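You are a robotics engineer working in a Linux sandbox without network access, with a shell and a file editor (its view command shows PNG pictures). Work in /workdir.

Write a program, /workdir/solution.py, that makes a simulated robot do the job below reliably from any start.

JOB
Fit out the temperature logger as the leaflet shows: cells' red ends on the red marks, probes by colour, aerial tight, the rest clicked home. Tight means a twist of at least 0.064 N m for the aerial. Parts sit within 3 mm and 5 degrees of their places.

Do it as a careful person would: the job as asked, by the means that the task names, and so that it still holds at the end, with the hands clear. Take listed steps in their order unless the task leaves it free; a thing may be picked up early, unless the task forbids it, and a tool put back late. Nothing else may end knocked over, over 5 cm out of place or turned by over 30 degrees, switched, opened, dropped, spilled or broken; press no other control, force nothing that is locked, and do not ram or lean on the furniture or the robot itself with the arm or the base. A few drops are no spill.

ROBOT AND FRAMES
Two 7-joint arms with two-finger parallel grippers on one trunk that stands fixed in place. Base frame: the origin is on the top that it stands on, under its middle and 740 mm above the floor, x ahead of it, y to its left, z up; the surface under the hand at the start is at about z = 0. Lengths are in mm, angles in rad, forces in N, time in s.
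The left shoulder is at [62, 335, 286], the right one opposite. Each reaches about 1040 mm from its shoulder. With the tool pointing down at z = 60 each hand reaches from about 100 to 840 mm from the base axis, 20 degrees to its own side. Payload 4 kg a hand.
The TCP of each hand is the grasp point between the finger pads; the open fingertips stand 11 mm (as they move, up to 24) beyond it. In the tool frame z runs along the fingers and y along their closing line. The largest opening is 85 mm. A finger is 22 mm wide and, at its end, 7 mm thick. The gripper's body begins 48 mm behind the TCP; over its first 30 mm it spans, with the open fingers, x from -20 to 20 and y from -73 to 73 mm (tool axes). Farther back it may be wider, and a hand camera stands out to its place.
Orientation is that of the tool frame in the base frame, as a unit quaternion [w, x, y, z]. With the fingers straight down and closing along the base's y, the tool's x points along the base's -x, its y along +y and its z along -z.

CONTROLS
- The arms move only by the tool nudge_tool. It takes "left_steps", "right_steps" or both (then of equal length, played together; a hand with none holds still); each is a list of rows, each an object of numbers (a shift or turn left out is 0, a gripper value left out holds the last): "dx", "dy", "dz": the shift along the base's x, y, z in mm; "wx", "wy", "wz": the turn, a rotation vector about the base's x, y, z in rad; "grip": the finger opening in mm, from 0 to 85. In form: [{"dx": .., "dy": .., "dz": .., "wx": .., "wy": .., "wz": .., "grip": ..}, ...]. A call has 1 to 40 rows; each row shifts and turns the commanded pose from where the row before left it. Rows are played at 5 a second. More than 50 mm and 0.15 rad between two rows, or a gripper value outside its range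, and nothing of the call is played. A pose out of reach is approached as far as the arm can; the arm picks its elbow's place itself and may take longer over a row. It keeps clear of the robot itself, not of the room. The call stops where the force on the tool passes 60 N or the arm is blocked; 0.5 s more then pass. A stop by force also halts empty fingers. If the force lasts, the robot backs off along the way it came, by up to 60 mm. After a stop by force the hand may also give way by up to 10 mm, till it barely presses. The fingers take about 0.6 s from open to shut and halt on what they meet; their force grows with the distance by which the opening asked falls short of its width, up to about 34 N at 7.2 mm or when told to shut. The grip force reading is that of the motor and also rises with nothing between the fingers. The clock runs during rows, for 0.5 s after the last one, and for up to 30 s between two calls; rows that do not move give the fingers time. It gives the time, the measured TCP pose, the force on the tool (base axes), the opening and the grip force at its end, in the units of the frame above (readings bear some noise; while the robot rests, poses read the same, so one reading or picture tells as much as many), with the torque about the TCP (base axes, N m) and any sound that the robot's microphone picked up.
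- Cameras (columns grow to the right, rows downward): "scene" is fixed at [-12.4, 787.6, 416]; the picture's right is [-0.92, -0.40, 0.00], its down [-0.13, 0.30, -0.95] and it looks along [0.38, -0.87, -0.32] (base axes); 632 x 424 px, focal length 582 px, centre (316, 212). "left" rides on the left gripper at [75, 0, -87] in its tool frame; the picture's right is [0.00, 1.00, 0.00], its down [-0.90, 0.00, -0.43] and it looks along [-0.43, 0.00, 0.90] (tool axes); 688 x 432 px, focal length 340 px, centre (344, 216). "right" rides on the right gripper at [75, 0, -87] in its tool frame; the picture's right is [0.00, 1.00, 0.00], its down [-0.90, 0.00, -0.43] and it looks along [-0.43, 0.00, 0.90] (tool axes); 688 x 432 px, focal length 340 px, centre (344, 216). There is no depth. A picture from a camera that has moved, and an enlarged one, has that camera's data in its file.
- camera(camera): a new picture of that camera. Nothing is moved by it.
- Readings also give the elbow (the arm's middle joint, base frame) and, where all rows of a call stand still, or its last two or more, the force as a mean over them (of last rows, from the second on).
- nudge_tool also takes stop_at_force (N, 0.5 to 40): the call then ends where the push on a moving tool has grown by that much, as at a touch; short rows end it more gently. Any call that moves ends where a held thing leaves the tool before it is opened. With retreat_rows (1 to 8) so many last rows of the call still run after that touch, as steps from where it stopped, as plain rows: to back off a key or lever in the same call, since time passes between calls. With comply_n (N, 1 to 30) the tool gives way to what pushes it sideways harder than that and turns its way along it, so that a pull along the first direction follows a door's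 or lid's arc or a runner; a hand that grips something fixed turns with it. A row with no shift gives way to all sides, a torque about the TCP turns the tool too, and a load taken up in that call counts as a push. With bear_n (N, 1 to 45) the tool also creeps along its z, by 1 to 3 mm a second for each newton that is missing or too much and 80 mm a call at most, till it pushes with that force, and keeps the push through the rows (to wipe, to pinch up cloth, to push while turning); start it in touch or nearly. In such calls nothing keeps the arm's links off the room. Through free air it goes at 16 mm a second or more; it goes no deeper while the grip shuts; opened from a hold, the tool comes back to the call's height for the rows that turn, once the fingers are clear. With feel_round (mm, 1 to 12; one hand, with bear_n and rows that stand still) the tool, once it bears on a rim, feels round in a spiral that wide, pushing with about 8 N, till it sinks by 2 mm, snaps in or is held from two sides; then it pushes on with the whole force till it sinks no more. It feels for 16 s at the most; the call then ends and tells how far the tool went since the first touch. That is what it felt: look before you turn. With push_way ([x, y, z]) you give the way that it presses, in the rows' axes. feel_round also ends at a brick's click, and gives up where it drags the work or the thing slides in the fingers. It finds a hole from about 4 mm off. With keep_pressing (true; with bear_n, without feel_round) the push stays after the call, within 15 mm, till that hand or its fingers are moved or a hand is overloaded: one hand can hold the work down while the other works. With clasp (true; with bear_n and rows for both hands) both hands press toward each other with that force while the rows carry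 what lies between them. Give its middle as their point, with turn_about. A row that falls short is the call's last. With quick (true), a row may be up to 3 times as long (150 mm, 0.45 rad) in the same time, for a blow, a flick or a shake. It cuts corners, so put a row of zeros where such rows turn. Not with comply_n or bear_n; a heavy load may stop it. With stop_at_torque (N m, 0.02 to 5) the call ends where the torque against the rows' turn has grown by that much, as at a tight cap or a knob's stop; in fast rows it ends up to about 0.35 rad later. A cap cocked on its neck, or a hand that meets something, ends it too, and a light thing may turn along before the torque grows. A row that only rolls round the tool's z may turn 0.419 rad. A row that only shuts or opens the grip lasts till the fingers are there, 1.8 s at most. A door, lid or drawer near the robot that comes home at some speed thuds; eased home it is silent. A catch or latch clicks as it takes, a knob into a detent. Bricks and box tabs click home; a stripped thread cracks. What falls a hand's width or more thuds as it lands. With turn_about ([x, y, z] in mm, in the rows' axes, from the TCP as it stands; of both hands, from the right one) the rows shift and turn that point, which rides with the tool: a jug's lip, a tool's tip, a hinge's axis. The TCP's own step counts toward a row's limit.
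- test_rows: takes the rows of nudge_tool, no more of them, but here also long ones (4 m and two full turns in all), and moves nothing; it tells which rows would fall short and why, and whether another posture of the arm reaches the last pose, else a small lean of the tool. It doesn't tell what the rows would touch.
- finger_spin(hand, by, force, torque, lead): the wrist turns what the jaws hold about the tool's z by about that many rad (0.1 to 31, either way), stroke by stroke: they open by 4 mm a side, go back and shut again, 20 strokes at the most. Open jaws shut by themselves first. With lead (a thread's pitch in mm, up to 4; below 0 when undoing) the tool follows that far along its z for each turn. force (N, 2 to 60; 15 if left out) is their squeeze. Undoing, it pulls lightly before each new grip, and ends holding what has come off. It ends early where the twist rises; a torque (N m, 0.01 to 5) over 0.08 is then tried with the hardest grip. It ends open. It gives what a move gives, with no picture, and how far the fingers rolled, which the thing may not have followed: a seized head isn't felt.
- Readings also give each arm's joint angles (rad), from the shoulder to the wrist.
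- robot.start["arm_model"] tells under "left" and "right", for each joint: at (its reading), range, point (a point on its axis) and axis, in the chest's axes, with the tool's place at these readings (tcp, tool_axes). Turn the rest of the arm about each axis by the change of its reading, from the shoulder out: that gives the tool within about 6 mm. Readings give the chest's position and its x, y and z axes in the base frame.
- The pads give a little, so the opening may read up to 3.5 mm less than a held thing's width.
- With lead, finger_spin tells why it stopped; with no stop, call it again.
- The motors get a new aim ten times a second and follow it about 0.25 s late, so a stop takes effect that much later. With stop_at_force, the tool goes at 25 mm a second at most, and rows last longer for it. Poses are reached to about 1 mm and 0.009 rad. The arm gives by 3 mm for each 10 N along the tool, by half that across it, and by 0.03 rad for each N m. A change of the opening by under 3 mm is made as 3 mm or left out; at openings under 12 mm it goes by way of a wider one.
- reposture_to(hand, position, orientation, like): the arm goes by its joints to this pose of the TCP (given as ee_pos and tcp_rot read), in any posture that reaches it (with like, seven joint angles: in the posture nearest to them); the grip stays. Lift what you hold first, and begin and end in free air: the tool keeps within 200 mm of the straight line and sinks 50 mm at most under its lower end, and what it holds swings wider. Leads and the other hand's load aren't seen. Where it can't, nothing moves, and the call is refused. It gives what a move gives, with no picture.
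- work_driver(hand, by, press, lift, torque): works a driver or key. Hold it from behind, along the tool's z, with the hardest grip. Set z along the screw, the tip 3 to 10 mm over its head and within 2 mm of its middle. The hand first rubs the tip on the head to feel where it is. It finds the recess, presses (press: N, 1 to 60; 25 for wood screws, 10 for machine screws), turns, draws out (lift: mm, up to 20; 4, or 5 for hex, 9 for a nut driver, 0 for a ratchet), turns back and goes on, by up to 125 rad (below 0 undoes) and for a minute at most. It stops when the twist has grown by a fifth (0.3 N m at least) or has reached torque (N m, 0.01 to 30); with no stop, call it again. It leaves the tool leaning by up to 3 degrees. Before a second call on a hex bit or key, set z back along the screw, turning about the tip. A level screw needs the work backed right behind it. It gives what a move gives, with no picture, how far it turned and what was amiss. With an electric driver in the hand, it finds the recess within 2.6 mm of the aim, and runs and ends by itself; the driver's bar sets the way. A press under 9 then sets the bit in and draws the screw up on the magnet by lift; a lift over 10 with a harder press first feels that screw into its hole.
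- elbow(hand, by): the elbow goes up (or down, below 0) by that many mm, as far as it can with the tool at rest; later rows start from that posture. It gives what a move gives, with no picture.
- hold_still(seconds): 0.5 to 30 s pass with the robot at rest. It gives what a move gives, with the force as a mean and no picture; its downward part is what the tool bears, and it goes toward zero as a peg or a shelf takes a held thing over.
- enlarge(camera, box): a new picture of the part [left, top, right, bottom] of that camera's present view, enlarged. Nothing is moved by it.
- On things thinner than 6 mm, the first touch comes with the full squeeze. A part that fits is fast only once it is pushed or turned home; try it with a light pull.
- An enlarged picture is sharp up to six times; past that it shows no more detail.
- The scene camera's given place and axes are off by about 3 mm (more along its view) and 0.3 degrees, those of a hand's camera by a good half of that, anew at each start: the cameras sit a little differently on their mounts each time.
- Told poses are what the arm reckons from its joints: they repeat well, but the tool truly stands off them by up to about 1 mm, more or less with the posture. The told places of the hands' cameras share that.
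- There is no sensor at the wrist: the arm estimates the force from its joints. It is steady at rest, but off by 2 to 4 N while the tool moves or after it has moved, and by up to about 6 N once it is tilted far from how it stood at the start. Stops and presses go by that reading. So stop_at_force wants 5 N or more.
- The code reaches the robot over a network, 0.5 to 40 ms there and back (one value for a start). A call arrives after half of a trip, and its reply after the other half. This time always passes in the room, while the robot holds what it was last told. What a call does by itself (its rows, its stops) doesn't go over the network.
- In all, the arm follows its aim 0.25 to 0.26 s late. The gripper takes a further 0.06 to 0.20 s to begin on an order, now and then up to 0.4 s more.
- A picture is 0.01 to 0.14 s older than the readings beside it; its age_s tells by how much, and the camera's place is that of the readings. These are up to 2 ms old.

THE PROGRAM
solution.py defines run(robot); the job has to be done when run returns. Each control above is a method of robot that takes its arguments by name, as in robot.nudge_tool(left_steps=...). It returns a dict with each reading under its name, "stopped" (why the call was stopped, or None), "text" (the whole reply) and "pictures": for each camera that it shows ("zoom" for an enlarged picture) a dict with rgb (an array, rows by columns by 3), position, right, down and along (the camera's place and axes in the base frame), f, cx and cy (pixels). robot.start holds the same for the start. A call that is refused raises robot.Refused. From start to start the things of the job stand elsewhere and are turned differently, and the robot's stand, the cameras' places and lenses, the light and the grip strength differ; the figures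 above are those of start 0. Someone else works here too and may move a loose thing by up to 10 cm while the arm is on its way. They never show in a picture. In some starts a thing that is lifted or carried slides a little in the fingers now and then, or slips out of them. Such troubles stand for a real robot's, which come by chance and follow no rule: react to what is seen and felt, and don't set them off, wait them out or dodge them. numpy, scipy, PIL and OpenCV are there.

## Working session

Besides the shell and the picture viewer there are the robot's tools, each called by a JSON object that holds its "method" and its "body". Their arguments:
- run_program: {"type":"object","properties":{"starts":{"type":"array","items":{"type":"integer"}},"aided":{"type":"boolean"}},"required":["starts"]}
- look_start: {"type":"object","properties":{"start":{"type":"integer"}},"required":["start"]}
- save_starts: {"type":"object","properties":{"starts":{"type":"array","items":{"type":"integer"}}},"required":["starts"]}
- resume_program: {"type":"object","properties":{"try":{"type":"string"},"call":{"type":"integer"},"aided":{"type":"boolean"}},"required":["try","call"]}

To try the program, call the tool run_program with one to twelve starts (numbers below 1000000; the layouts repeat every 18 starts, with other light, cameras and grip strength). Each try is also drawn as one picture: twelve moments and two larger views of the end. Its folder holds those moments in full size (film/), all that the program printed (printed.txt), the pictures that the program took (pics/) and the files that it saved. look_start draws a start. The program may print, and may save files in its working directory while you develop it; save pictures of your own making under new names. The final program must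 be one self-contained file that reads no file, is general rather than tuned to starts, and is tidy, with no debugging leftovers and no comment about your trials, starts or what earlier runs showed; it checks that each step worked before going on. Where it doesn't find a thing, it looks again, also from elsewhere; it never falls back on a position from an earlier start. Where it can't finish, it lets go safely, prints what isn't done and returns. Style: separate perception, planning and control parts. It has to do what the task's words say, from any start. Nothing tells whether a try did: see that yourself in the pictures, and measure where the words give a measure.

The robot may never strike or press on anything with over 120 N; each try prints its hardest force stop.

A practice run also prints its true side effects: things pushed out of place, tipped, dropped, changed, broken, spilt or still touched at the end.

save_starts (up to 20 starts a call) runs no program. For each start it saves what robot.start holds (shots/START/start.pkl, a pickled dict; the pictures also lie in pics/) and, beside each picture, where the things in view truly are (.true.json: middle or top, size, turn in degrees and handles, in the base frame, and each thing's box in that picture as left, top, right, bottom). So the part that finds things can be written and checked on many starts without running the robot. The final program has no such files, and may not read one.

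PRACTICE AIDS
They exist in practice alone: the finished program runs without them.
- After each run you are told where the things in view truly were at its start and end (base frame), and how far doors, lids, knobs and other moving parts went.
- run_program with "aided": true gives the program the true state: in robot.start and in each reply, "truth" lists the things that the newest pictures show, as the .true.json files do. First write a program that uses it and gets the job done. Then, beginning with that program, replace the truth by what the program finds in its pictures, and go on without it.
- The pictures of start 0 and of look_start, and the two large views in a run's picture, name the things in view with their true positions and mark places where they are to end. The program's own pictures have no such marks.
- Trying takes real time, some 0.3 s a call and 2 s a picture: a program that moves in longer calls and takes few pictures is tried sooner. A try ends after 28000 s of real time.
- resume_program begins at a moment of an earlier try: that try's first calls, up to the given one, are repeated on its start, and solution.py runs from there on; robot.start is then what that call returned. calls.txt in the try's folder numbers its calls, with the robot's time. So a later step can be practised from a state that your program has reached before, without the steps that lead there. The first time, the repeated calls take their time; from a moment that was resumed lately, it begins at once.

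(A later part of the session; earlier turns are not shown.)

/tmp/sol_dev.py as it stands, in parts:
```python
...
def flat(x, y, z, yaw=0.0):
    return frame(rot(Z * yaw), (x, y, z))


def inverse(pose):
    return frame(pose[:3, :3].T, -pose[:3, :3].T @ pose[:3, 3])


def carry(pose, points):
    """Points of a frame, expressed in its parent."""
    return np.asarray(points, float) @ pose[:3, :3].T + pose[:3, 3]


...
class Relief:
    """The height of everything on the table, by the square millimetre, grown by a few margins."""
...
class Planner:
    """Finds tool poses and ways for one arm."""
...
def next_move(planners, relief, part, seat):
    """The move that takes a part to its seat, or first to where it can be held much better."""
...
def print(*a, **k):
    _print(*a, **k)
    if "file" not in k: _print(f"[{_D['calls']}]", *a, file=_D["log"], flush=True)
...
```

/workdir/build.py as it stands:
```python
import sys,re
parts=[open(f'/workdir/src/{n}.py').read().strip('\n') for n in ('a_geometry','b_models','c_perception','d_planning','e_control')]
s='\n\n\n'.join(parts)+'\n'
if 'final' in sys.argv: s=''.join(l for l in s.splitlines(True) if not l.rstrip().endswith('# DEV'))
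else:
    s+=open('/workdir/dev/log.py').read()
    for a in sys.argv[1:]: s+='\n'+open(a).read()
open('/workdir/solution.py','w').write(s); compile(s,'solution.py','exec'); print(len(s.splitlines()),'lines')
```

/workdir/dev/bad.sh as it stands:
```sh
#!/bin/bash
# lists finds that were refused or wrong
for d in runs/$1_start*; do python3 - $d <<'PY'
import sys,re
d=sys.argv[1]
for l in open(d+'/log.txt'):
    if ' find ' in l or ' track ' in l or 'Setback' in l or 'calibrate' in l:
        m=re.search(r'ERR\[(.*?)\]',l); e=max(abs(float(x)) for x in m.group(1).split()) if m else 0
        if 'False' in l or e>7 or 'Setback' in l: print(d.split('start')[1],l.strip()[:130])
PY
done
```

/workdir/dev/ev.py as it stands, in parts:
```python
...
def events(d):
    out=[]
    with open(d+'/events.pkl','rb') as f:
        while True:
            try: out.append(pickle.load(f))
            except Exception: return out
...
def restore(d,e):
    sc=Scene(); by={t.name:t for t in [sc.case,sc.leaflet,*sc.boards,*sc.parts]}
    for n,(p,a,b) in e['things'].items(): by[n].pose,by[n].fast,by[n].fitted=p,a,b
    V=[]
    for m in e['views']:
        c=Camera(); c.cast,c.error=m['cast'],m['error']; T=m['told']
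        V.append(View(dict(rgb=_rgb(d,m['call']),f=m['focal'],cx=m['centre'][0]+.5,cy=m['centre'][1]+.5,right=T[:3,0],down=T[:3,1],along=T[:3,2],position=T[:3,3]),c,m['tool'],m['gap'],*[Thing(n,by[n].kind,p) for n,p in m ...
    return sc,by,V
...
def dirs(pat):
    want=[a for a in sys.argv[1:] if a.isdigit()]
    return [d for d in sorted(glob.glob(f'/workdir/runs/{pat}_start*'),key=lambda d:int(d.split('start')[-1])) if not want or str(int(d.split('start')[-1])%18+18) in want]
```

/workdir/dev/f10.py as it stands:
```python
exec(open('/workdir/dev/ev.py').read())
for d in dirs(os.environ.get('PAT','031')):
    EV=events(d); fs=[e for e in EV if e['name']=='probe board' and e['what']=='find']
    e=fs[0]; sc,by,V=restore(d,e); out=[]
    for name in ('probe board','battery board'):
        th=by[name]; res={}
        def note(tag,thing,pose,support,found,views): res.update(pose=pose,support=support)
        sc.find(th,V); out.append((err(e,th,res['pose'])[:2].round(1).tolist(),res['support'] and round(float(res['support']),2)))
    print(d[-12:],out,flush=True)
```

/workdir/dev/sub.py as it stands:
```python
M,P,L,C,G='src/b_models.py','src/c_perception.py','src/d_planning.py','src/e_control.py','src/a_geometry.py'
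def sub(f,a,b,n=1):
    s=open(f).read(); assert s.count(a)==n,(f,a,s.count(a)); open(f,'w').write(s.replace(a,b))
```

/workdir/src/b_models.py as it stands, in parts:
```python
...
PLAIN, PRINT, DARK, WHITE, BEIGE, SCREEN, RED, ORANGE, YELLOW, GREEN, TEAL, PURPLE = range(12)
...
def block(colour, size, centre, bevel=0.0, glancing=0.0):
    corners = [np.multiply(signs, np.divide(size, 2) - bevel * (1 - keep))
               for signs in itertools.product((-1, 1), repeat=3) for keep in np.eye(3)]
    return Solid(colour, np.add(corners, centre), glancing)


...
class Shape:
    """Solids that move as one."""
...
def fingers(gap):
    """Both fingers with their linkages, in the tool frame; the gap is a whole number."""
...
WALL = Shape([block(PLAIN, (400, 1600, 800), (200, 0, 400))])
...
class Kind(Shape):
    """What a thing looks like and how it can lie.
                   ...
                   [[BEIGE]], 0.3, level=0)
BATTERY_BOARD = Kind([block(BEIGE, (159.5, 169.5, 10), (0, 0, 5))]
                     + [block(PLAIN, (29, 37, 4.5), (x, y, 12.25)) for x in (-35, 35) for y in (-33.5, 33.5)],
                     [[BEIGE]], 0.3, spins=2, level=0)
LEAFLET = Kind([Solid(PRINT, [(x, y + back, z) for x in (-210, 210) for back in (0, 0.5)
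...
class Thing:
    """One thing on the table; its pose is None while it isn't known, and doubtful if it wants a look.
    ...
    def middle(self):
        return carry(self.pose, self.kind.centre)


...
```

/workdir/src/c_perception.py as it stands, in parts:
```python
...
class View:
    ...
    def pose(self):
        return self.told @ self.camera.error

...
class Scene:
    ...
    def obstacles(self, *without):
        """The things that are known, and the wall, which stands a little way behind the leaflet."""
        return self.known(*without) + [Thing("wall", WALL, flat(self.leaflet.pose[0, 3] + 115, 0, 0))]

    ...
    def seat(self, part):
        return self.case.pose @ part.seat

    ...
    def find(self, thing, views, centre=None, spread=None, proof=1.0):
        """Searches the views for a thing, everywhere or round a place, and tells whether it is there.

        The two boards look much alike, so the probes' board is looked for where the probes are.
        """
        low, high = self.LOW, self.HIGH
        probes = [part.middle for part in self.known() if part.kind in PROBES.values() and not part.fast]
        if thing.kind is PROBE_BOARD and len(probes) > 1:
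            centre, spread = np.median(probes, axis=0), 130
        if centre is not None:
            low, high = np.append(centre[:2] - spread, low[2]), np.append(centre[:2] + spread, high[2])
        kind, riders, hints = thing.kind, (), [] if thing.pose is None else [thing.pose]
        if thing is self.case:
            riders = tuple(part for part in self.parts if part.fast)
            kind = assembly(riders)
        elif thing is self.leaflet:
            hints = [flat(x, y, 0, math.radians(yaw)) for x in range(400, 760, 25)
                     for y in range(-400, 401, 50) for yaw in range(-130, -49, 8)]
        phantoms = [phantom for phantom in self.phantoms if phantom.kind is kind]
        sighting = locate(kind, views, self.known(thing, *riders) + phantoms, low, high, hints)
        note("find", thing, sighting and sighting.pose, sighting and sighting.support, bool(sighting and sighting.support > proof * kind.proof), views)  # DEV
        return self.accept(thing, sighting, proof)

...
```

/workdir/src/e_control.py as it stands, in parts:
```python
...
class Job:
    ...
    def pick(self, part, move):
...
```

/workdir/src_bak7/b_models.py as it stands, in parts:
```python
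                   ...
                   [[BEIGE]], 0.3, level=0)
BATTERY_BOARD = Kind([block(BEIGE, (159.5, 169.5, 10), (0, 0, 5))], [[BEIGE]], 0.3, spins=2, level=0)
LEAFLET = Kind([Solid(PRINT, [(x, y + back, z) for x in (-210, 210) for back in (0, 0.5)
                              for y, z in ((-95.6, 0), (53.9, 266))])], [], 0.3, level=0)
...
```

```bash
cd /workdir && python - <<'E'
exec(open('dev/sub.py').read())
sub(M,'''BATTERY_BOARD = Kind([block(BEIGE, (159.5, 169.5, 10), (0, 0, 5))]
                     + [block(PLAIN, (29, 37, 4.5), (x, y, 12.25)) for x in (-35, 35) for y in (-33.5, 33.5)],
                     [[BEIGE]], 0.3, spins=2, level=0)''','''BATTERY_BOARD = Kind([block(BEIGE, (159.5, 169.5, 10), (0, 0, 5))], [[BEIGE]], 0.3, spins=2, level=0)
CRADLES = Shape([block(PLAIN, (29, 37, 15.5), (x, y, 7.75)) for x in (-35, 35) for y in (-33.5, 33.5)])''')
sub(P,"np.median(probes, axis=0), 130","np.median(probes, axis=0), 260")
sub(P,'''        """The things that are known, and the wall, which stands a little way behind the leaflet."""
        return self.known(*without) + [Thing("wall", WALL, flat(self.leaflet.pose[0, 3] + 115, 0, 0))]''',
'''        """The things that are known, the cells' low cradles, and the wall a little way behind the leaflet."""
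        known = self.known(*without)
        cradles = [Thing("cradles", CRADLES, thing.pose) for thing in known if thing.kind is BATTERY_BOARD]
        return known + cradles + [Thing("wall", WALL, flat(self.leaflet.pose[0, 3] + 115, 0, 0))]''')
E
python build.py; PAT='031' python dev/f10.py & PAT='029' python dev/f10.py; wait; cat dev/p2.py
```

```text
2377 lines
029_start113 [([-1.1, 0.1], 0.42), ([-0.6, 0.6], 0.36)]
031_start119 [([-1.4, -0.1], 0.48), ([-1.2, 1.0], 0.64)]
029_start114 [([-1.1, 0.2], 0.5), ([-1.8, 0.7], 0.65)]
031_start120 [([-0.2, -1.0], 0.47), ([-0.0, -0.1], 0.63)]
029_start115 [([0.4, -0.2], 0.49), ([0.1, 1.0], 0.63)]
031_start121 [([-0.6, 0.7], 0.48), ([-0.4, 1.5], 0.5)]
029_start116 [([0.2, 1.2], 0.48), ([-0.1, 2.6], 0.53)]
031_start122 [([-0.1, 0.1], 0.45), ([0.0, 0.7], 0.62)]
029_start117 [([-0.9, -0.1], 0.51), ([-0.4, 1.7], 0.55)]
031_start123 [([-0.9, -0.8], 0.44), ([-0.8, -0.0], 0.55)]
031_start124 [([0.2, 0.6], 0.45), ([0.2, 0.6], 0.61)]
029_start118 [([1.5, 1.0], 0.47), ([0.0, 1.5], 0.49)]
exec(open('dev/common.py').read())
import json
POSES={n:pickle.load(open(f'dev/cache/{n}.pkl','rb')) for n in KINDS}
def layout(s):
    T=get(runs()[s])[1]
    fixed=[Thing('stand',STAND,np.eye(4))]
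    t=T['logger case']; case=Thing('case',CASE,flat(*t['centre'][:2],CASE_HEIGHT,math.radians(t['yaw']))); fixed.append(case)
    for n,k in (('logger leaflet',LEAFLET),('probe board',PROBE_BOARD),('battery board',BATTERY_BOARD)):
        if n in T: fixed.append(Thing(n,k,flat(*T[n]['centre'][:2],0,math.radians(T[n]['yaw']))))
    parts=job_parts()
    for p,n in zip(parts,['lithium cell','lithium cell2','battery cover','display module','memory stick','aerial','purple probe','green probe','yellow probe','red probe']):
        if 'probe' in n: p.pose=flat(*T[n]['centre'][:2],26)
        elif n=='aerial': p.pose=flat(*T[n]['centre'][:2],10)
        elif s in POSES[n]:
            p.pose=p.kind.levelled(POSES[n][s])
            if np.linalg.norm(p.middle-T[n]['centre'])>4: print('  (bad pose',n,')')
    return case,fixed,[p for p in parts if p.pose is not None]
planners=[Planner(h,AM[h],np.array([0,0,285.8])) for h in ('left','right')]
def lean(T): return math.degrees(angle_between(-Z,T[:3,2]))
def simulate(case,fixed,parts,only=None):
    for p in parts:
        for k in range(4):
            seat=case.pose@p.seat
            if only and p.name not in only: p.pose=seat; break
            t0=time.time()
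            m=next_move(planners,Relief(fixed+[q for q in parts if q is not p]),p,seat)
            if m is None: print('  ',p.name,'NO MOVE','%.1fs'%(time.time()-t0)); p.pose=seat; break
            G=inverse(p.pose)@m.pick.tool; tip=carry(G,Z*tip_reach(m.width))
            if m.cost>1.5 or m.goal is not seat or time.time()-t0>5 or len(sys.argv)==2:
                print('  ',p.name,m.side,'seat' if m.goal is seat else 'PARK %s'%m.goal[:3,3].round(),'w',m.width,'cost %.2f pick %.2f put %.2f'%(m.cost,m.pick.cost,m.put.cost),'lean %d %d'%(lean(m.pick.tool),lean(m.put.tool)),'tip',tip.round(1),'gaps',m.pick.gap,m.put.gap,'%.1fs'%(time.time()-t0))
            p.pose=m.goal
            if m.goal is seat: break
if __name__=='__main__':
  for s in starts():
    print(s,flush=True); simulate(*layout(s))
```

```bash
cd /workdir && cat > dev/p5.py <<'E'
exec(open('/workdir/dev/ev.py').read())
planners=[Planner(h,AM[h],np.array([0,0,285.8])) for h in ('left','right')]
for d in dirs(os.environ.get('PAT','031')):
    EV=events(d)
    for name in ('first cell','second cell','cover'):
        es=[e for e in EV if e['name']==name and e['what']=='track' and len(e['views'])==1]
        if not es: continue
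        sc,by,V=restore(d,es[0]); p=by[name]
        m=next_move(planners,Relief(sc.obstacles(p)),p,sc.seat(p))
        tips=carry(m.pick.tool,fingers(round(m.width)).corners)[:,2].min()
        b=by['battery board'].pose
        print(d[-12:],name,'at',b is not None and carry(inverse(b),p.middle).round(0),'w',m.width,'cost %.2f'%m.cost,'tips z %.1f'%tips,'centre %.1f'%p.middle[2],flush=True)
E
PAT=031 python dev/p5.py & PAT=029 python dev/p5.py; wait
```

```text
031_start119 first cell at [-471.   -3.   22.] w 26 cost 1.16 tips z 14.0 centre 22.1
029_start113 first cell at [-35. -35.  24.] w 26 cost 1.13 tips z 19.4 centre 24.5
029_start113 second cell at [ 78. -32.  24.] w 26 cost 0.65 tips z 15.6 centre 24.2
029_start113 cover at [29. 45. 29.] w 42 cost 0.70 tips z 19.2 centre 29.0
029_start114 first cell at [-35. -35.  23.] w 26 cost 0.69 tips z 18.7 centre 23.1
029_start114 second cell at [ 46. -74.  23.] w 26 cost 1.48 tips z 17.3 centre 22.9
029_start114 cover at [-59.  97.  22.] w 42 cost 0.77 tips z 2.9 centre 21.6
029_start115 first cell at [-192.  -18.   13.] w 26 cost 0.80 tips z 3.5 centre 12.1
029_start115 second cell at [ 21. -63.  23.] w 26 cost 0.98 tips z 17.1 centre 21.5
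029_start115 cover at [-67.  91.  22.] w 42 cost 0.96 tips z 3.1 centre 19.9
029_start116 first cell at [  99. -105.   13.] w 26 cost 1.40 tips z 3.3 centre 12.5
029_start116 second cell at [-6. -4. 23.] w 26 cost 0.75 tips z 17.7 centre 22.1
029_start116 cover at [50. 84. 24.] w 42 cost 0.75 tips z 5.2 centre 22.9
029_start117 first cell at [-35. -35.  24.] w 26 cost 0.69 tips z 19.5 centre 23.9
031_start119 second cell at [-580.    0.   23.] w 26 cost 2.10 tips z 11.2 centre 22.6
029_start117 second cell at [ 31. -80.  24.] w 26 cost 1.03 tips z 16.0 centre 23.9
029_start117 cover at [-45.  39.  27.] w 42 cost 0.77 tips z 18.2 centre 27.0
031_start119 cover at [-524.  109.   26.] w 42 cost 0.59 tips z 13.9 centre 25.5
029_start118 first cell at [ 78. -26.  24.] w 26 cost 0.68 tips z 17.4 centre 26.0
031_start120 first cell at [-11. -41.  22.] w 26 cost 1.18 tips z 19.1 centre 22.9
029_start118 second cell at [-127.   29.   14.] w 26 cost 0.65 tips z 7.4 centre 16.0
029_start118 cover at [-31.  61.  29.] w 42 cost 0.64 tips z 18.6 centre 30.4
031_start120 second cell at [-73. -35.  23.] w 26 cost 0.89 tips z 14.3 centre 23.7
031_start120 cover at [-45.  53.  27.] w 42 cost 0.66 tips z 19.4 centre 26.8
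031_start121 first cell at [-71.  20.  23.] w 26 cost 1.06 tips z 11.8 centre 23.9
031_start121 second cell at [200.  62.  14.] w 26 cost 1.35 tips z 5.2 centre 14.5
031_start121 cover at [ -1. -46.  27.] w 42 cost 0.86 tips z 15.5 centre 27.1
031_start122 first cell at [128. -50.  13.] w 26 cost 0.68 tips z 5.6 centre 14.2
031_start122 second cell at [-35. -35.  23.] w 26 cost 1.22 tips z 19.9 centre 23.6
031_start122 cover at [20. 91. 23.] w 42 cost 0.76 tips z 5.2 centre 23.8
031_start123 first cell at [-35. -35.  22.] w 26 cost 1.35 tips z 17.5 centre 21.3
031_start124 first cell at [-70. -20.  23.] w 26 cost 0.68 tips z 15.2 centre 23.8
031_start124 second cell at [34. 35. 24.] w 26 cost 1.13 tips z 19.3 centre 24.5
031_start124 cover at [ 51. -32.  28.] w 42 cost 0.91 tips z 15.8 centre 28.5
```

{"method": "run_program", "body": {"starts": [123,125,126,127,128,129], "aided": true}}

```text
start 123: the program ran to its end; ended at 1047 s after 665 calls; force stops 0; side effects: none; picture: runs/032_start123/film.png
truly, at the start (base frame, mm): logger case middle [249.0, 23.0, 29.0], turned 149.0 degrees; lithium cell middle [279.0, 340.0, 23.0], turned 0.0 degrees; lithium cell middle [249.0, 241.0, 23.0], turned 160.0 degrees; battery cover middle [335.0, 244.0, 28.0], turned -113.0 degrees; display module middle [299.0, -204.0, 22.0], turned -125.0 degrees; memory stick middle [283.0, -295.0, 16.0], turned -78.0 degrees; aerial middle [325.0, -262.0, 53.0], turned -78.0 degrees; red probe middle [364.0, -184.0, 55.0], turned -78.0 degrees; yellow probe middle [380.0, -258.0, 55.0], turned -78.0 degrees; green probe middle [357.0, -147.0, 55.0], turned -78.0 degrees; purple probe middle [372.0, -221.0, 55.0], turned -78.0 degrees; logger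 leaflet middle [537.0, 151.0, 133.0], turned -86.0 degrees; probe board middle [311.0, -214.0, 13.0], turned -78.0 degrees
truly, at the end (base frame, mm): logger case middle [249.0, 23.0, 29.0], turned 149.0 degrees; battery cover middle [274.0, 65.0, 52.0], turned -30.0 degrees; display module middle [297.0, -2.0, 40.0], turned 149.0 degrees; memory stick middle [225.0, 41.0, 48.0], turned 149.0 degrees; aerial middle [155.0, 30.0, 82.0], turned -73.0 degrees; red probe middle [300.0, -56.0, 65.0], turned -79.0 degrees; yellow probe middle [267.0, -36.0, 65.0], turned -73.0 degrees; green probe middle [234.0, -17.0, 65.0], turned -59.0 degrees; purple probe middle [202.0, 2.0, 65.0], turned -74.0 degrees; battery board middle [313.0, 305.0, 7.0], turned -90.0 degrees
Setback: the first cell slipped out of the fingers.
Setback: the display slipped out of the fingers.
All parts are fitted.

start 125: the program ran to its end; ended at 1045 s after 675 calls; force stops 0; side effects: none; picture: runs/032_start125/film.png
truly, at the start (base frame, mm): logger case middle [271.0, 109.0, 29.0], turned 22.0 degrees; lithium cell middle [344.0, 391.0, 23.0], turned -2.0 degrees; lithium cell middle [378.0, 237.0, 13.0], turned -128.0 degrees; battery cover middle [447.0, 422.0, 27.0], turned 122.0 degrees; display module middle [254.0, -124.0, 12.0], turned 51.0 degrees; memory stick middle [354.0, -188.0, 16.0], turned 106.0 degrees; aerial middle [381.0, -221.0, 53.0], turned -85.0 degrees; red probe middle [428.0, -148.0, 55.0], turned -85.0 degrees; yellow probe middle [435.0, -223.0, 55.0], turned -85.0 degrees; green probe middle [425.0, -110.0, 55.0], turned -85.0 degrees; purple probe middle [432.0, -185.0, 55.0], turned -85.0 degrees; probe board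 middle [372.0, -172.0, 13.0], turned -85.0 degrees; logger leaflet middle [620.0, 95.0, 133.0], turned -91.0 degrees; battery board middle [378.0, 355.0, 7.0], turned -92.0 degrees
truly, at the end (base frame, mm): logger case middle [271.0, 109.0, 29.0], turned 22.0 degrees; battery cover middle [289.0, 64.0, 52.0], turned -157.0 degrees; display module middle [221.0, 85.0, 40.0], turned 22.0 degrees; memory stick middle [300.0, 118.0, 48.0], turned 22.0 degrees; aerial middle [333.0, 180.0, 82.0], turned -89.0 degrees; red probe middle [177.0, 116.0, 65.0], turned -91.0 degrees; yellow probe middle [212.0, 130.0, 65.0], turned -87.0 degrees; green probe middle [247.0, 145.0, 65.0], turned -120.0 degrees; purple probe middle [283.0, 159.0, 65.0], turned -97.0 degrees; battery board middle [378.0, 355.0, 7.0], turned -92.0 degrees
All parts are fitted.

start 126: the program ran to its end; ended at 931 s after 599 calls; force stops 0; side effects: none; picture: runs/032_start126/film.png
truly, at the start (base frame, mm): logger case middle [352.0, 7.0, 29.0], turned -100.0 degrees; lithium cell middle [342.0, 309.0, 23.0], turned -3.0 degrees; lithium cell middle [263.0, 113.0, 13.0], turned 163.0 degrees; battery cover middle [440.0, 303.0, 28.0], turned -118.0 degrees; display module middle [260.0, -161.0, 12.0], turned 24.0 degrees; memory stick middle [369.0, -217.0, 16.0], turned 150.0 degrees; aerial middle [351.0, -304.0, 53.0], turned -96.0 degrees; red probe middle [411.0, -240.0, 55.0], turned -96.0 degrees; yellow probe middle [404.0, -316.0, 55.0], turned -96.0 degrees; green probe middle [415.0, -202.0, 55.0], turned -96.0 degrees; purple probe middle [408.0, -278.0, 55.0], turned -96.0 degrees; logger leaflet middle [587.0, -47.0, 133.0], turned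 -94.0 degrees; probe board middle [352.0, -253.0, 13.0], turned -96.0 degrees
truly, at the end (base frame, mm): logger case middle [352.0, 6.0, 29.0], turned -100.0 degrees; battery cover middle [304.0, 15.0, 52.0], turned -101.0 degrees; display module middle [359.0, 61.0, 40.0], turned -100.0 degrees; memory stick middle [344.0, -23.0, 48.0], turned -100.0 degrees; aerial middle [378.0, -84.0, 82.0], turned -96.0 degrees; red probe middle [408.0, 82.0, 65.0], turned -10.0 degrees; yellow probe middle [402.0, 44.0, 65.0], turned -95.0 degrees; green probe middle [395.0, 7.0, 65.0], turned -102.0 degrees; purple probe middle [388.0, -31.0, 65.0], turned -102.0 degrees
All parts are fitted.

start 127: the program ran to its end; ended at 1324 s after 773 calls; force stops 0; side effects: none; picture: runs/032_start127/film.png
truly, at the start (base frame, mm): logger case middle [172.0, 111.0, 29.0], turned 69.0 degrees; lithium cell middle [233.0, 525.0, 13.0], turned -180.0 degrees; lithium cell middle [316.0, 365.0, 23.0], turned 4.0 degrees; battery cover middle [337.0, 423.0, 27.0], turned 143.0 degrees; display module middle [235.0, -100.0, 22.0], turned -54.0 degrees; memory stick middle [333.0, -251.0, 6.0], turned -113.0 degrees; aerial middle [233.0, -191.0, 53.0], turned -90.0 degrees; red probe middle [287.0, -122.0, 55.0], turned -90.0 degrees; yellow probe middle [287.0, -198.0, 55.0], turned -90.0 degrees; green probe middle [287.0, -84.0, 55.0], turned -90.0 degrees; purple probe middle [287.0, -160.0, 55.0], turned -90.0 degrees; logger leaflet middle [510.0, 15.0, 133.0], turned -92.0 degrees; battery board middle [278.0, 354.0, 7.0], turned -81.0 degrees; probe board middle [229.0, -141.0, 13.0], turned -90.0 degrees
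truly, at the end (base frame, mm): logger case middle [173.0, 111.0, 29.0], turned 69.0 degrees; battery cover middle [218.0, 94.0, 52.0], turned 69.0 degrees; display module middle [155.0, 59.0, 40.0], turned 68.0 degrees; memory stick middle [186.0, 138.0, 48.0], turned 69.0 degrees; aerial middle [164.0, 205.0, 82.0], turned -90.0 degrees; red probe middle [103.0, 48.0, 65.0], turned 34.0 degrees; yellow probe middle [117.0, 84.0, 65.0], turned -83.0 degrees; green probe middle [130.0, 119.0, 65.0], turned -97.0 degrees; purple probe middle [144.0, 154.0, 65.0], turned -87.0 degrees; battery board middle [278.0, 354.0, 7.0], turned -81.0 degrees
All parts are fitted.

start 128: the program ran to its end; ended at 1056 s after 664 calls; force stops 0; side effects: none; picture: runs/032_start128/film.png
truly, at the start (base frame, mm): logger case middle [213.0, 102.0, 29.0], turned -156.0 degrees; lithium cell middle [237.0, 416.0, 23.0], turned 136.0 degrees; lithium cell middle [196.0, 283.0, 23.0], turned -85.0 degrees; battery cover middle [329.0, 416.0, 26.0], turned 75.0 degrees; display module middle [183.0, -73.0, 22.0], turned 81.0 degrees; memory stick middle [350.0, -185.0, 6.0], turned -24.0 degrees; aerial middle [241.0, -197.0, 53.0], turned -98.0 degrees; red probe middle [304.0, -136.0, 55.0], turned -98.0 degrees; yellow probe middle [293.0, -211.0, 55.0], turned -98.0 degrees; green probe middle [309.0, -98.0, 55.0], turned -98.0 degrees; purple probe middle [298.0, -173.0, 55.0], turned -98.0 degrees; logger leaflet middle [494.0, 194.0, 133.0], turned -94.0 degrees; probe board middle [244.0, -147.0, 13.0], turned -98.0 degrees; battery board middle [262.0, 342.0, 7.0], turned -79.0 degrees
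truly, at the end (base frame, mm): logger case middle [213.0, 102.0, 29.0], turned -156.0 degrees; battery cover middle [193.0, 146.0, 52.0], turned -156.0 degrees; display module middle [262.0, 127.0, 40.0], turned -156.0 degrees; memory stick middle [185.0, 92.0, 48.0], turned -155.0 degrees; aerial middle [154.0, 29.0, 82.0], turned -106.0 degrees; red probe middle [307.0, 98.0, 65.0], turned -91.0 degrees; yellow probe middle [272.0, 82.0, 65.0], turned -98.0 degrees; green probe middle [237.0, 67.0, 65.0], turned -129.0 degrees; purple probe middle [203.0, 51.0, 65.0], turned -98.0 degrees; battery board middle [262.0, 342.0, 7.0], turned -79.0 degrees
Setback: the memory stick slipped out of the fingers.
All parts are fitted.

start 129: the program ran to its end; ended at 1068 s after 692 calls; force stops 0; side effects: none; picture: runs/032_start129/film.png
truly, at the start (base frame, mm): logger case middle [278.0, 12.0, 29.0], turned 100.0 degrees; lithium cell middle [341.0, 291.0, 23.0], turned -12.0 degrees; lithium cell middle [317.0, 195.0, 23.0], turned 0.0 degrees; battery cover middle [412.0, 241.0, 26.0], turned -102.0 degrees; display module middle [278.0, -184.0, 17.0], turned 16.0 degrees; memory stick middle [438.0, -170.0, 13.0], turned 80.0 degrees; aerial middle [373.0, -310.0, 53.0], turned -78.0 degrees; red probe middle [411.0, -231.0, 55.0], turned -78.0 degrees; yellow probe middle [428.0, -306.0, 55.0], turned -78.0 degrees; green probe middle [403.0, -194.0, 55.0], turned -78.0 degrees; purple probe middle [419.0, -269.0, 55.0], turned -78.0 degrees; logger leaflet middle [606.0, -29.0, 133.0], turned -97.0 degrees; probe board middle [359.0, -263.0, 13.0], turned -78.0 degrees; battery board middle [368.0, 250.0, 7.0], turned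 -102.0 degrees
truly, at the end (base frame, mm): logger case middle [278.0, 12.0, 29.0], turned 100.0 degrees; battery cover middle [327.0, 20.0, 52.0], turned -80.0 degrees; display module middle [291.0, -42.0, 40.0], turned 100.0 degrees; memory stick middle [276.0, 42.0, 48.0], turned 100.0 degrees; aerial middle [222.0, 87.0, 82.0], turned -72.0 degrees; red probe middle [252.0, -78.0, 65.0], turned -93.0 degrees; yellow probe middle [245.0, -41.0, 65.0], turned -72.0 degrees; green probe middle [238.0, -4.0, 65.0], turned -77.0 degrees; purple probe middle [232.0, 34.0, 65.0], turned -83.0 degrees
Setback: the aerial has slid in the fingers.
All parts are fitted.
```

```bash
cd /workdir && dev/sum.sh 032 | cut -c1-1200; dev/bad.sh 032
```

```text
123 103:Setback: the first cell slipped out of the fingers.; 282:Setback: the display slipped out of the fingers.; 347:memory stick(34,34) cost3.22; 385:memory stick(45,45) cost3.07; 451:aerial(0,0) touch10.1; 453:felt[-0.3, -0.3, 5.2] clicks0; -17.98@0.07; T0.56@0.07; T0.04@0.10; 469:misfit aerial 0.60 1.95 0.00 True ; 502:purple probe(0,0) touch12.9; 504:felt[-0.5, 0.1, 1.0] clicks1; 547:green probe(0,0) touch12.3; 549:felt[0.4, 0.0, 0.4] clicks1; 593:yellow probe(0,0) touch13.6; 595:felt[-0.2, -0.2, 1.3] clicks1; 640:red probe(11,11) touch12.0; 642:felt[0.4, -0.5, -0.0] clicks1
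125 108:miss find display 0.27; 117:miss find display 0.22; 263:cover(4,0) SLID; 371:memory stick(56,34) cost3.05; -17.98@0.07; T0.56@0.07; T0.04@0.10; 494:purple probe(0,0) touch10.9; 496:felt[-0.2, 0.1, 0.7] clicks1; 593:yellow probe(11,11) touch13.3; 595:felt[0.1, -0.4, 1.2] clicks1; 640:red probe(0,0) touch12.5; 642:felt[-0.2, -0.5, 0.4] clicks1; 662:miss track display 0.22; 662:inspected display 0.00 0.00 0.00 False 
126 346:memory stick(56,34) touch10.1; 348:felt[1.6, -0.1, 0.4] clicks1; -17.98@0.07; T0.38@0.07; T0.04@0.10
127 344:memory stick(58,34) cost3.47; 369:memory stick(58,34) touch10.3; 371:felt[-5.9, 2.8, 2.4] clicks0; 373:memory stick(58,34) noclick2.0; 375:felt[-5.5, -1.3, 0.6] clicks0; 393:pressed memory stick [ 2.4  1.1 -6.5] ; 471:aerial(0,0) touch9.2; 473:felt[-0.2, 0.0, 3.9] clicks0; -16.06@0.07; T2.50@0.07; -0.80@0.10; T0.04@0.10; 577:green probe(0,0) touch12.4; 579:felt[-0.3, 0.1, 0.5] clicks1; 665:red probe(11,11) SLID; 675:red probe(11,11) noclick6.4; 677:felt[-1.6, 2.2, 5.1] clicks0; 749:red probe(56,34) touch16.1; 751:felt[1.3, -3.3, -2.0] clicks1
128 347:Setback: the memory stick slipped out of the fingers.; 369:memory stick(57,34) cost3.08; 394:memory stick(57,34) touch11.3; 396:felt[0.3, -2.0, 0.4] clicks1; 407:misfit memory stick 0.51 0.35 0.05 True ; -16.58@0.07; T1.99@0.07; T0.04@0.10; 546:green probe(0,0) touch12.0; 548:felt[-0.4, -0.4, -0.3] clicks1; 592:yellow probe(11,11) touch9.8; 594:felt[-0.1, 0.6, 0.3] clicks1
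129 448:Setback: the aerial has slid in the fingers.; -16.06@0.07; T2.51@0.07; T0.04@0.10; 530:purple probe(0,0) touch12.1; 532:felt[-0.1, 0.0, 0.3] clicks1; 578:green probe(0,0) touch12.3; 580:felt[0.7, -0.6, 0.3] clicks1
123 [103] Setback: the first cell slipped out of the fingers.
123 [282] Setback: the display slipped out of the fingers.
125 [59 82s] find first cell [344.7 393.1  13.8] tilt90 0.56 True <6v> ERR[ 0.7  2.1 -9.2] #5
125 [68 107s] find display [ 270.1 -123.    25.7] tilt101 0.24 False <3v> ERR[16.1  1.  13.7] #21
125 [81 133s] find display [475.8 426.8  30.8] tilt90 0.38 True <3v> ERR[221.8 550.8  18.8] #25
125 [90 142s] find display [484.7 422.1  17.5] tilt103 0.15 False <3v> ERR[230.7 546.1   5.5] #26
125 [99 152s] find display [474.  447.4  31.8] tilt83 0.35 True <3v> ERR[220.  571.4  19.8] #30
125 [108 163s] find display [479.4 438.2  27.2] tilt97 0.27 False <3v> ERR[225.4 562.2  15.2] #31
125 [117 176s] find display [355.9 245.6  74.6] tilt85 0.22 False <3v> ERR[101.9 369.6  62.6] #36
125 [662 1022s] track display [220.9  86.7  40.8] tilt0 0.22 False <3v> ERR[-0.1  1.7  0.8] #123
126 [63 95s] find first cell [342.9 309.2  15.1] tilt90 0.55 True <6v> ERR[ 0.9  0.2 -7.9] #5
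126 [85 139s] track first cell [345.7 309.4  14.3] tilt90 0.44 True <3v> ERR[ 3.7  0.4 -8.7] #22
128 [347] Setback: the memory stick slipped out of the fingers.
129 [61 85s] find first cell [341.4 289.6  15.9] tilt90 0.50 True <6v> ERR[ 0.4 -1.4 -7.1] #5
129 [61 85s] find second cell [316.5 190.   13.2] tilt90 0.42 True <6v> ERR[-0.5 -5.  -9.8] #6
129 [61 85s] find battery board [315.4 259.8   5. ] tilt0 0.19 False <6v> ERR[-52.6   9.8] #14
129 [70 109s] find battery board [ 496.7 -159.1    5. ] tilt0 0.02 False <3v> ERR[ 128.7 -409.1] #19
129 [70 109s] find display [ 475.1 -279.8   77.9] tilt80 0.39 True <3v> ERR[197.1 -95.8  60.9] #20
129 [90 137s] track first cell [340.5 290.3  15.4] tilt90 0.46 True <4v> ERR[-0.5 -0.7 -7.6] #22
129 [90 137s] track second cell [316.3 192.   13.2] tilt90 0.36 True <5v> ERR[-0.7 -3.  -9.8] #23
129 [90 137s] track display [ 473.8 -278.7   76.6] tilt90 0.03 False <4v> ERR[195.8 -94.7  59.6] #31
129 [90 137s] find display [ 420.4 -200.2   41.3] tilt101 0.27 False <4v> ERR[142.4 -16.2  24.3] #32
129 [90 137s] find battery board [322.4 258.4   4.8] tilt0 0.23 True <6v> ERR[-45.6   8.4] #34
129 [448] Setback: the aerial has slid in the fingers.
```

```bash
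cd /workdir && ls && wc -l src/* && cat build.py && cat dev/sum.sh dev/bad.sh
```

```text
build.py
dev
pics
runs
shots
solution.py
src
src_bak1
src_bak2
src_bak3
src_bak4
src_bak5
src_bak6
src_bak7
start0
view
   137 src/a_geometry.py
   363 src/b_models.py
   627 src/c_perception.py
   504 src/d_planning.py
   659 src/e_control.py
  2290 total
import sys,re
parts=[open(f'/workdir/src/{n}.py').read().strip('\n') for n in ('a_geometry','b_models','c_perception','d_planning','e_control')]
s='\n\n\n'.join(parts)+'\n'
if 'final' in sys.argv: s=''.join(l for l in s.splitlines(True) if not l.rstrip().endswith('# DEV'))
else:
    s+=open('/workdir/dev/log.py').read()
    for a in sys.argv[1:]: s+='\n'+open(a).read()
open('/workdir/solution.py','w').write(s); compile(s,'solution.py','exec'); print(len(s.splitlines()),'lines')
#!/bin/bash
# one line per move with anything unusual
for d in runs/$1_start*; do python3 - $d <<'PY'
import sys,re
d=sys.argv[1]; out=[]; cur=None
LIM={'cell':9.5,'cover':22,'display':9.5,'stick':8.5,'aerial':6,'probe':8.5}
for l in open(d+'/log.txt'):
    m=re.match(r'\[(\d+)[^\]]*\] (.*)',l)
    if not m: continue
    n,t=m.groups(); nums=lambda s:[float(x) for x in re.search(r'\[(.*?)\]',s).group(1).split()]
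    if t.startswith('move') and t.split()[-1]=='None': out.append(f'{n}:NOMOVE')
    elif t.startswith('shove'): out.append(f'{n}:shove')
    elif t.startswith('inspected') and 'False' in t: out.append(f'{n}:{t}')
    elif t.startswith('move'):
        cur=re.match(r'move (.*?) (left|right)',t).group(1); lean=re.search(r'lean (\S+)',t).group(1); cost=float(re.search(r'cost (\S+)',t).group(1))
        tag=f"{cur}({lean})"
        if cost>3: out.append(f"{n}:{tag} cost{cost}")
    elif t.startswith('touch'):
        v=nums(t)
        if v[2]>LIM[cur.split()[-1]]: out.append(f"{n}:{tag} touch{v[2]}")
    elif t.startswith('felt'): out.append(f"{n}:felt{nums(t)} clicks{t.split()[-1]}")
    elif t.startswith('pushed') and t.split()[-1]=='0': out.append(f"{n}:{tag} noclick{nums(t)[2]}")
    elif t.startswith('in hand') and 'SLID' in t: out.append(f"{n}:{tag} SLID")
    elif t.startswith('pressed'): out.append(f"{n}:{t[:50]}")
    elif t.startswith('spin'): out.append(('T' if 'twist' in t else '-')+'@'.join(t.split()[-3:-1]))
    elif t.startswith('Setback') or t.startswith('Not fit'): out.append(f"{n}:{t[:70]}")
    elif t.startswith(('short','no way')): out.append(f"{n}:{t[:18]}")
    elif t.startswith(('find','track')) and ' False ' in t and int(n)>90: out.append(f"{n}:miss {t.split('[')[0]}{re.search(r'(\S+) False',t).group(1)}")
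    elif t.startswith('misfit') and t.split()[-1]=='True':
        a,b,c=map(float,t.split()[-4:-1])
        if a>1.5 or abs(b)>1.8 or c>0.04: out.append(f"{n}:{t}")
    elif t.startswith('reply') and re.search('thud|crack|overload|blocked',t): out.append(f"{n}:{t[:90]}")
print(d.split('start')[1],'; '.join(out))
PY
done
#!/bin/bash
# lists finds that were refused or wrong
for d in runs/$1_start*; do python3 - $d <<'PY'
import sys,re
d=sys.argv[1]
for l in open(d+'/log.txt'):
    if ' find ' in l or ' track ' in l or 'Setback' in l or 'calibrate' in l:
        m=re.search(r'ERR\[(.*?)\]',l); e=max(abs(float(x)) for x in m.group(1).split()) if m else 0
        if 'False' in l or e>7 or 'Setback' in l: print(d.split('start')[1],l.strip()[:130])
PY
done
```

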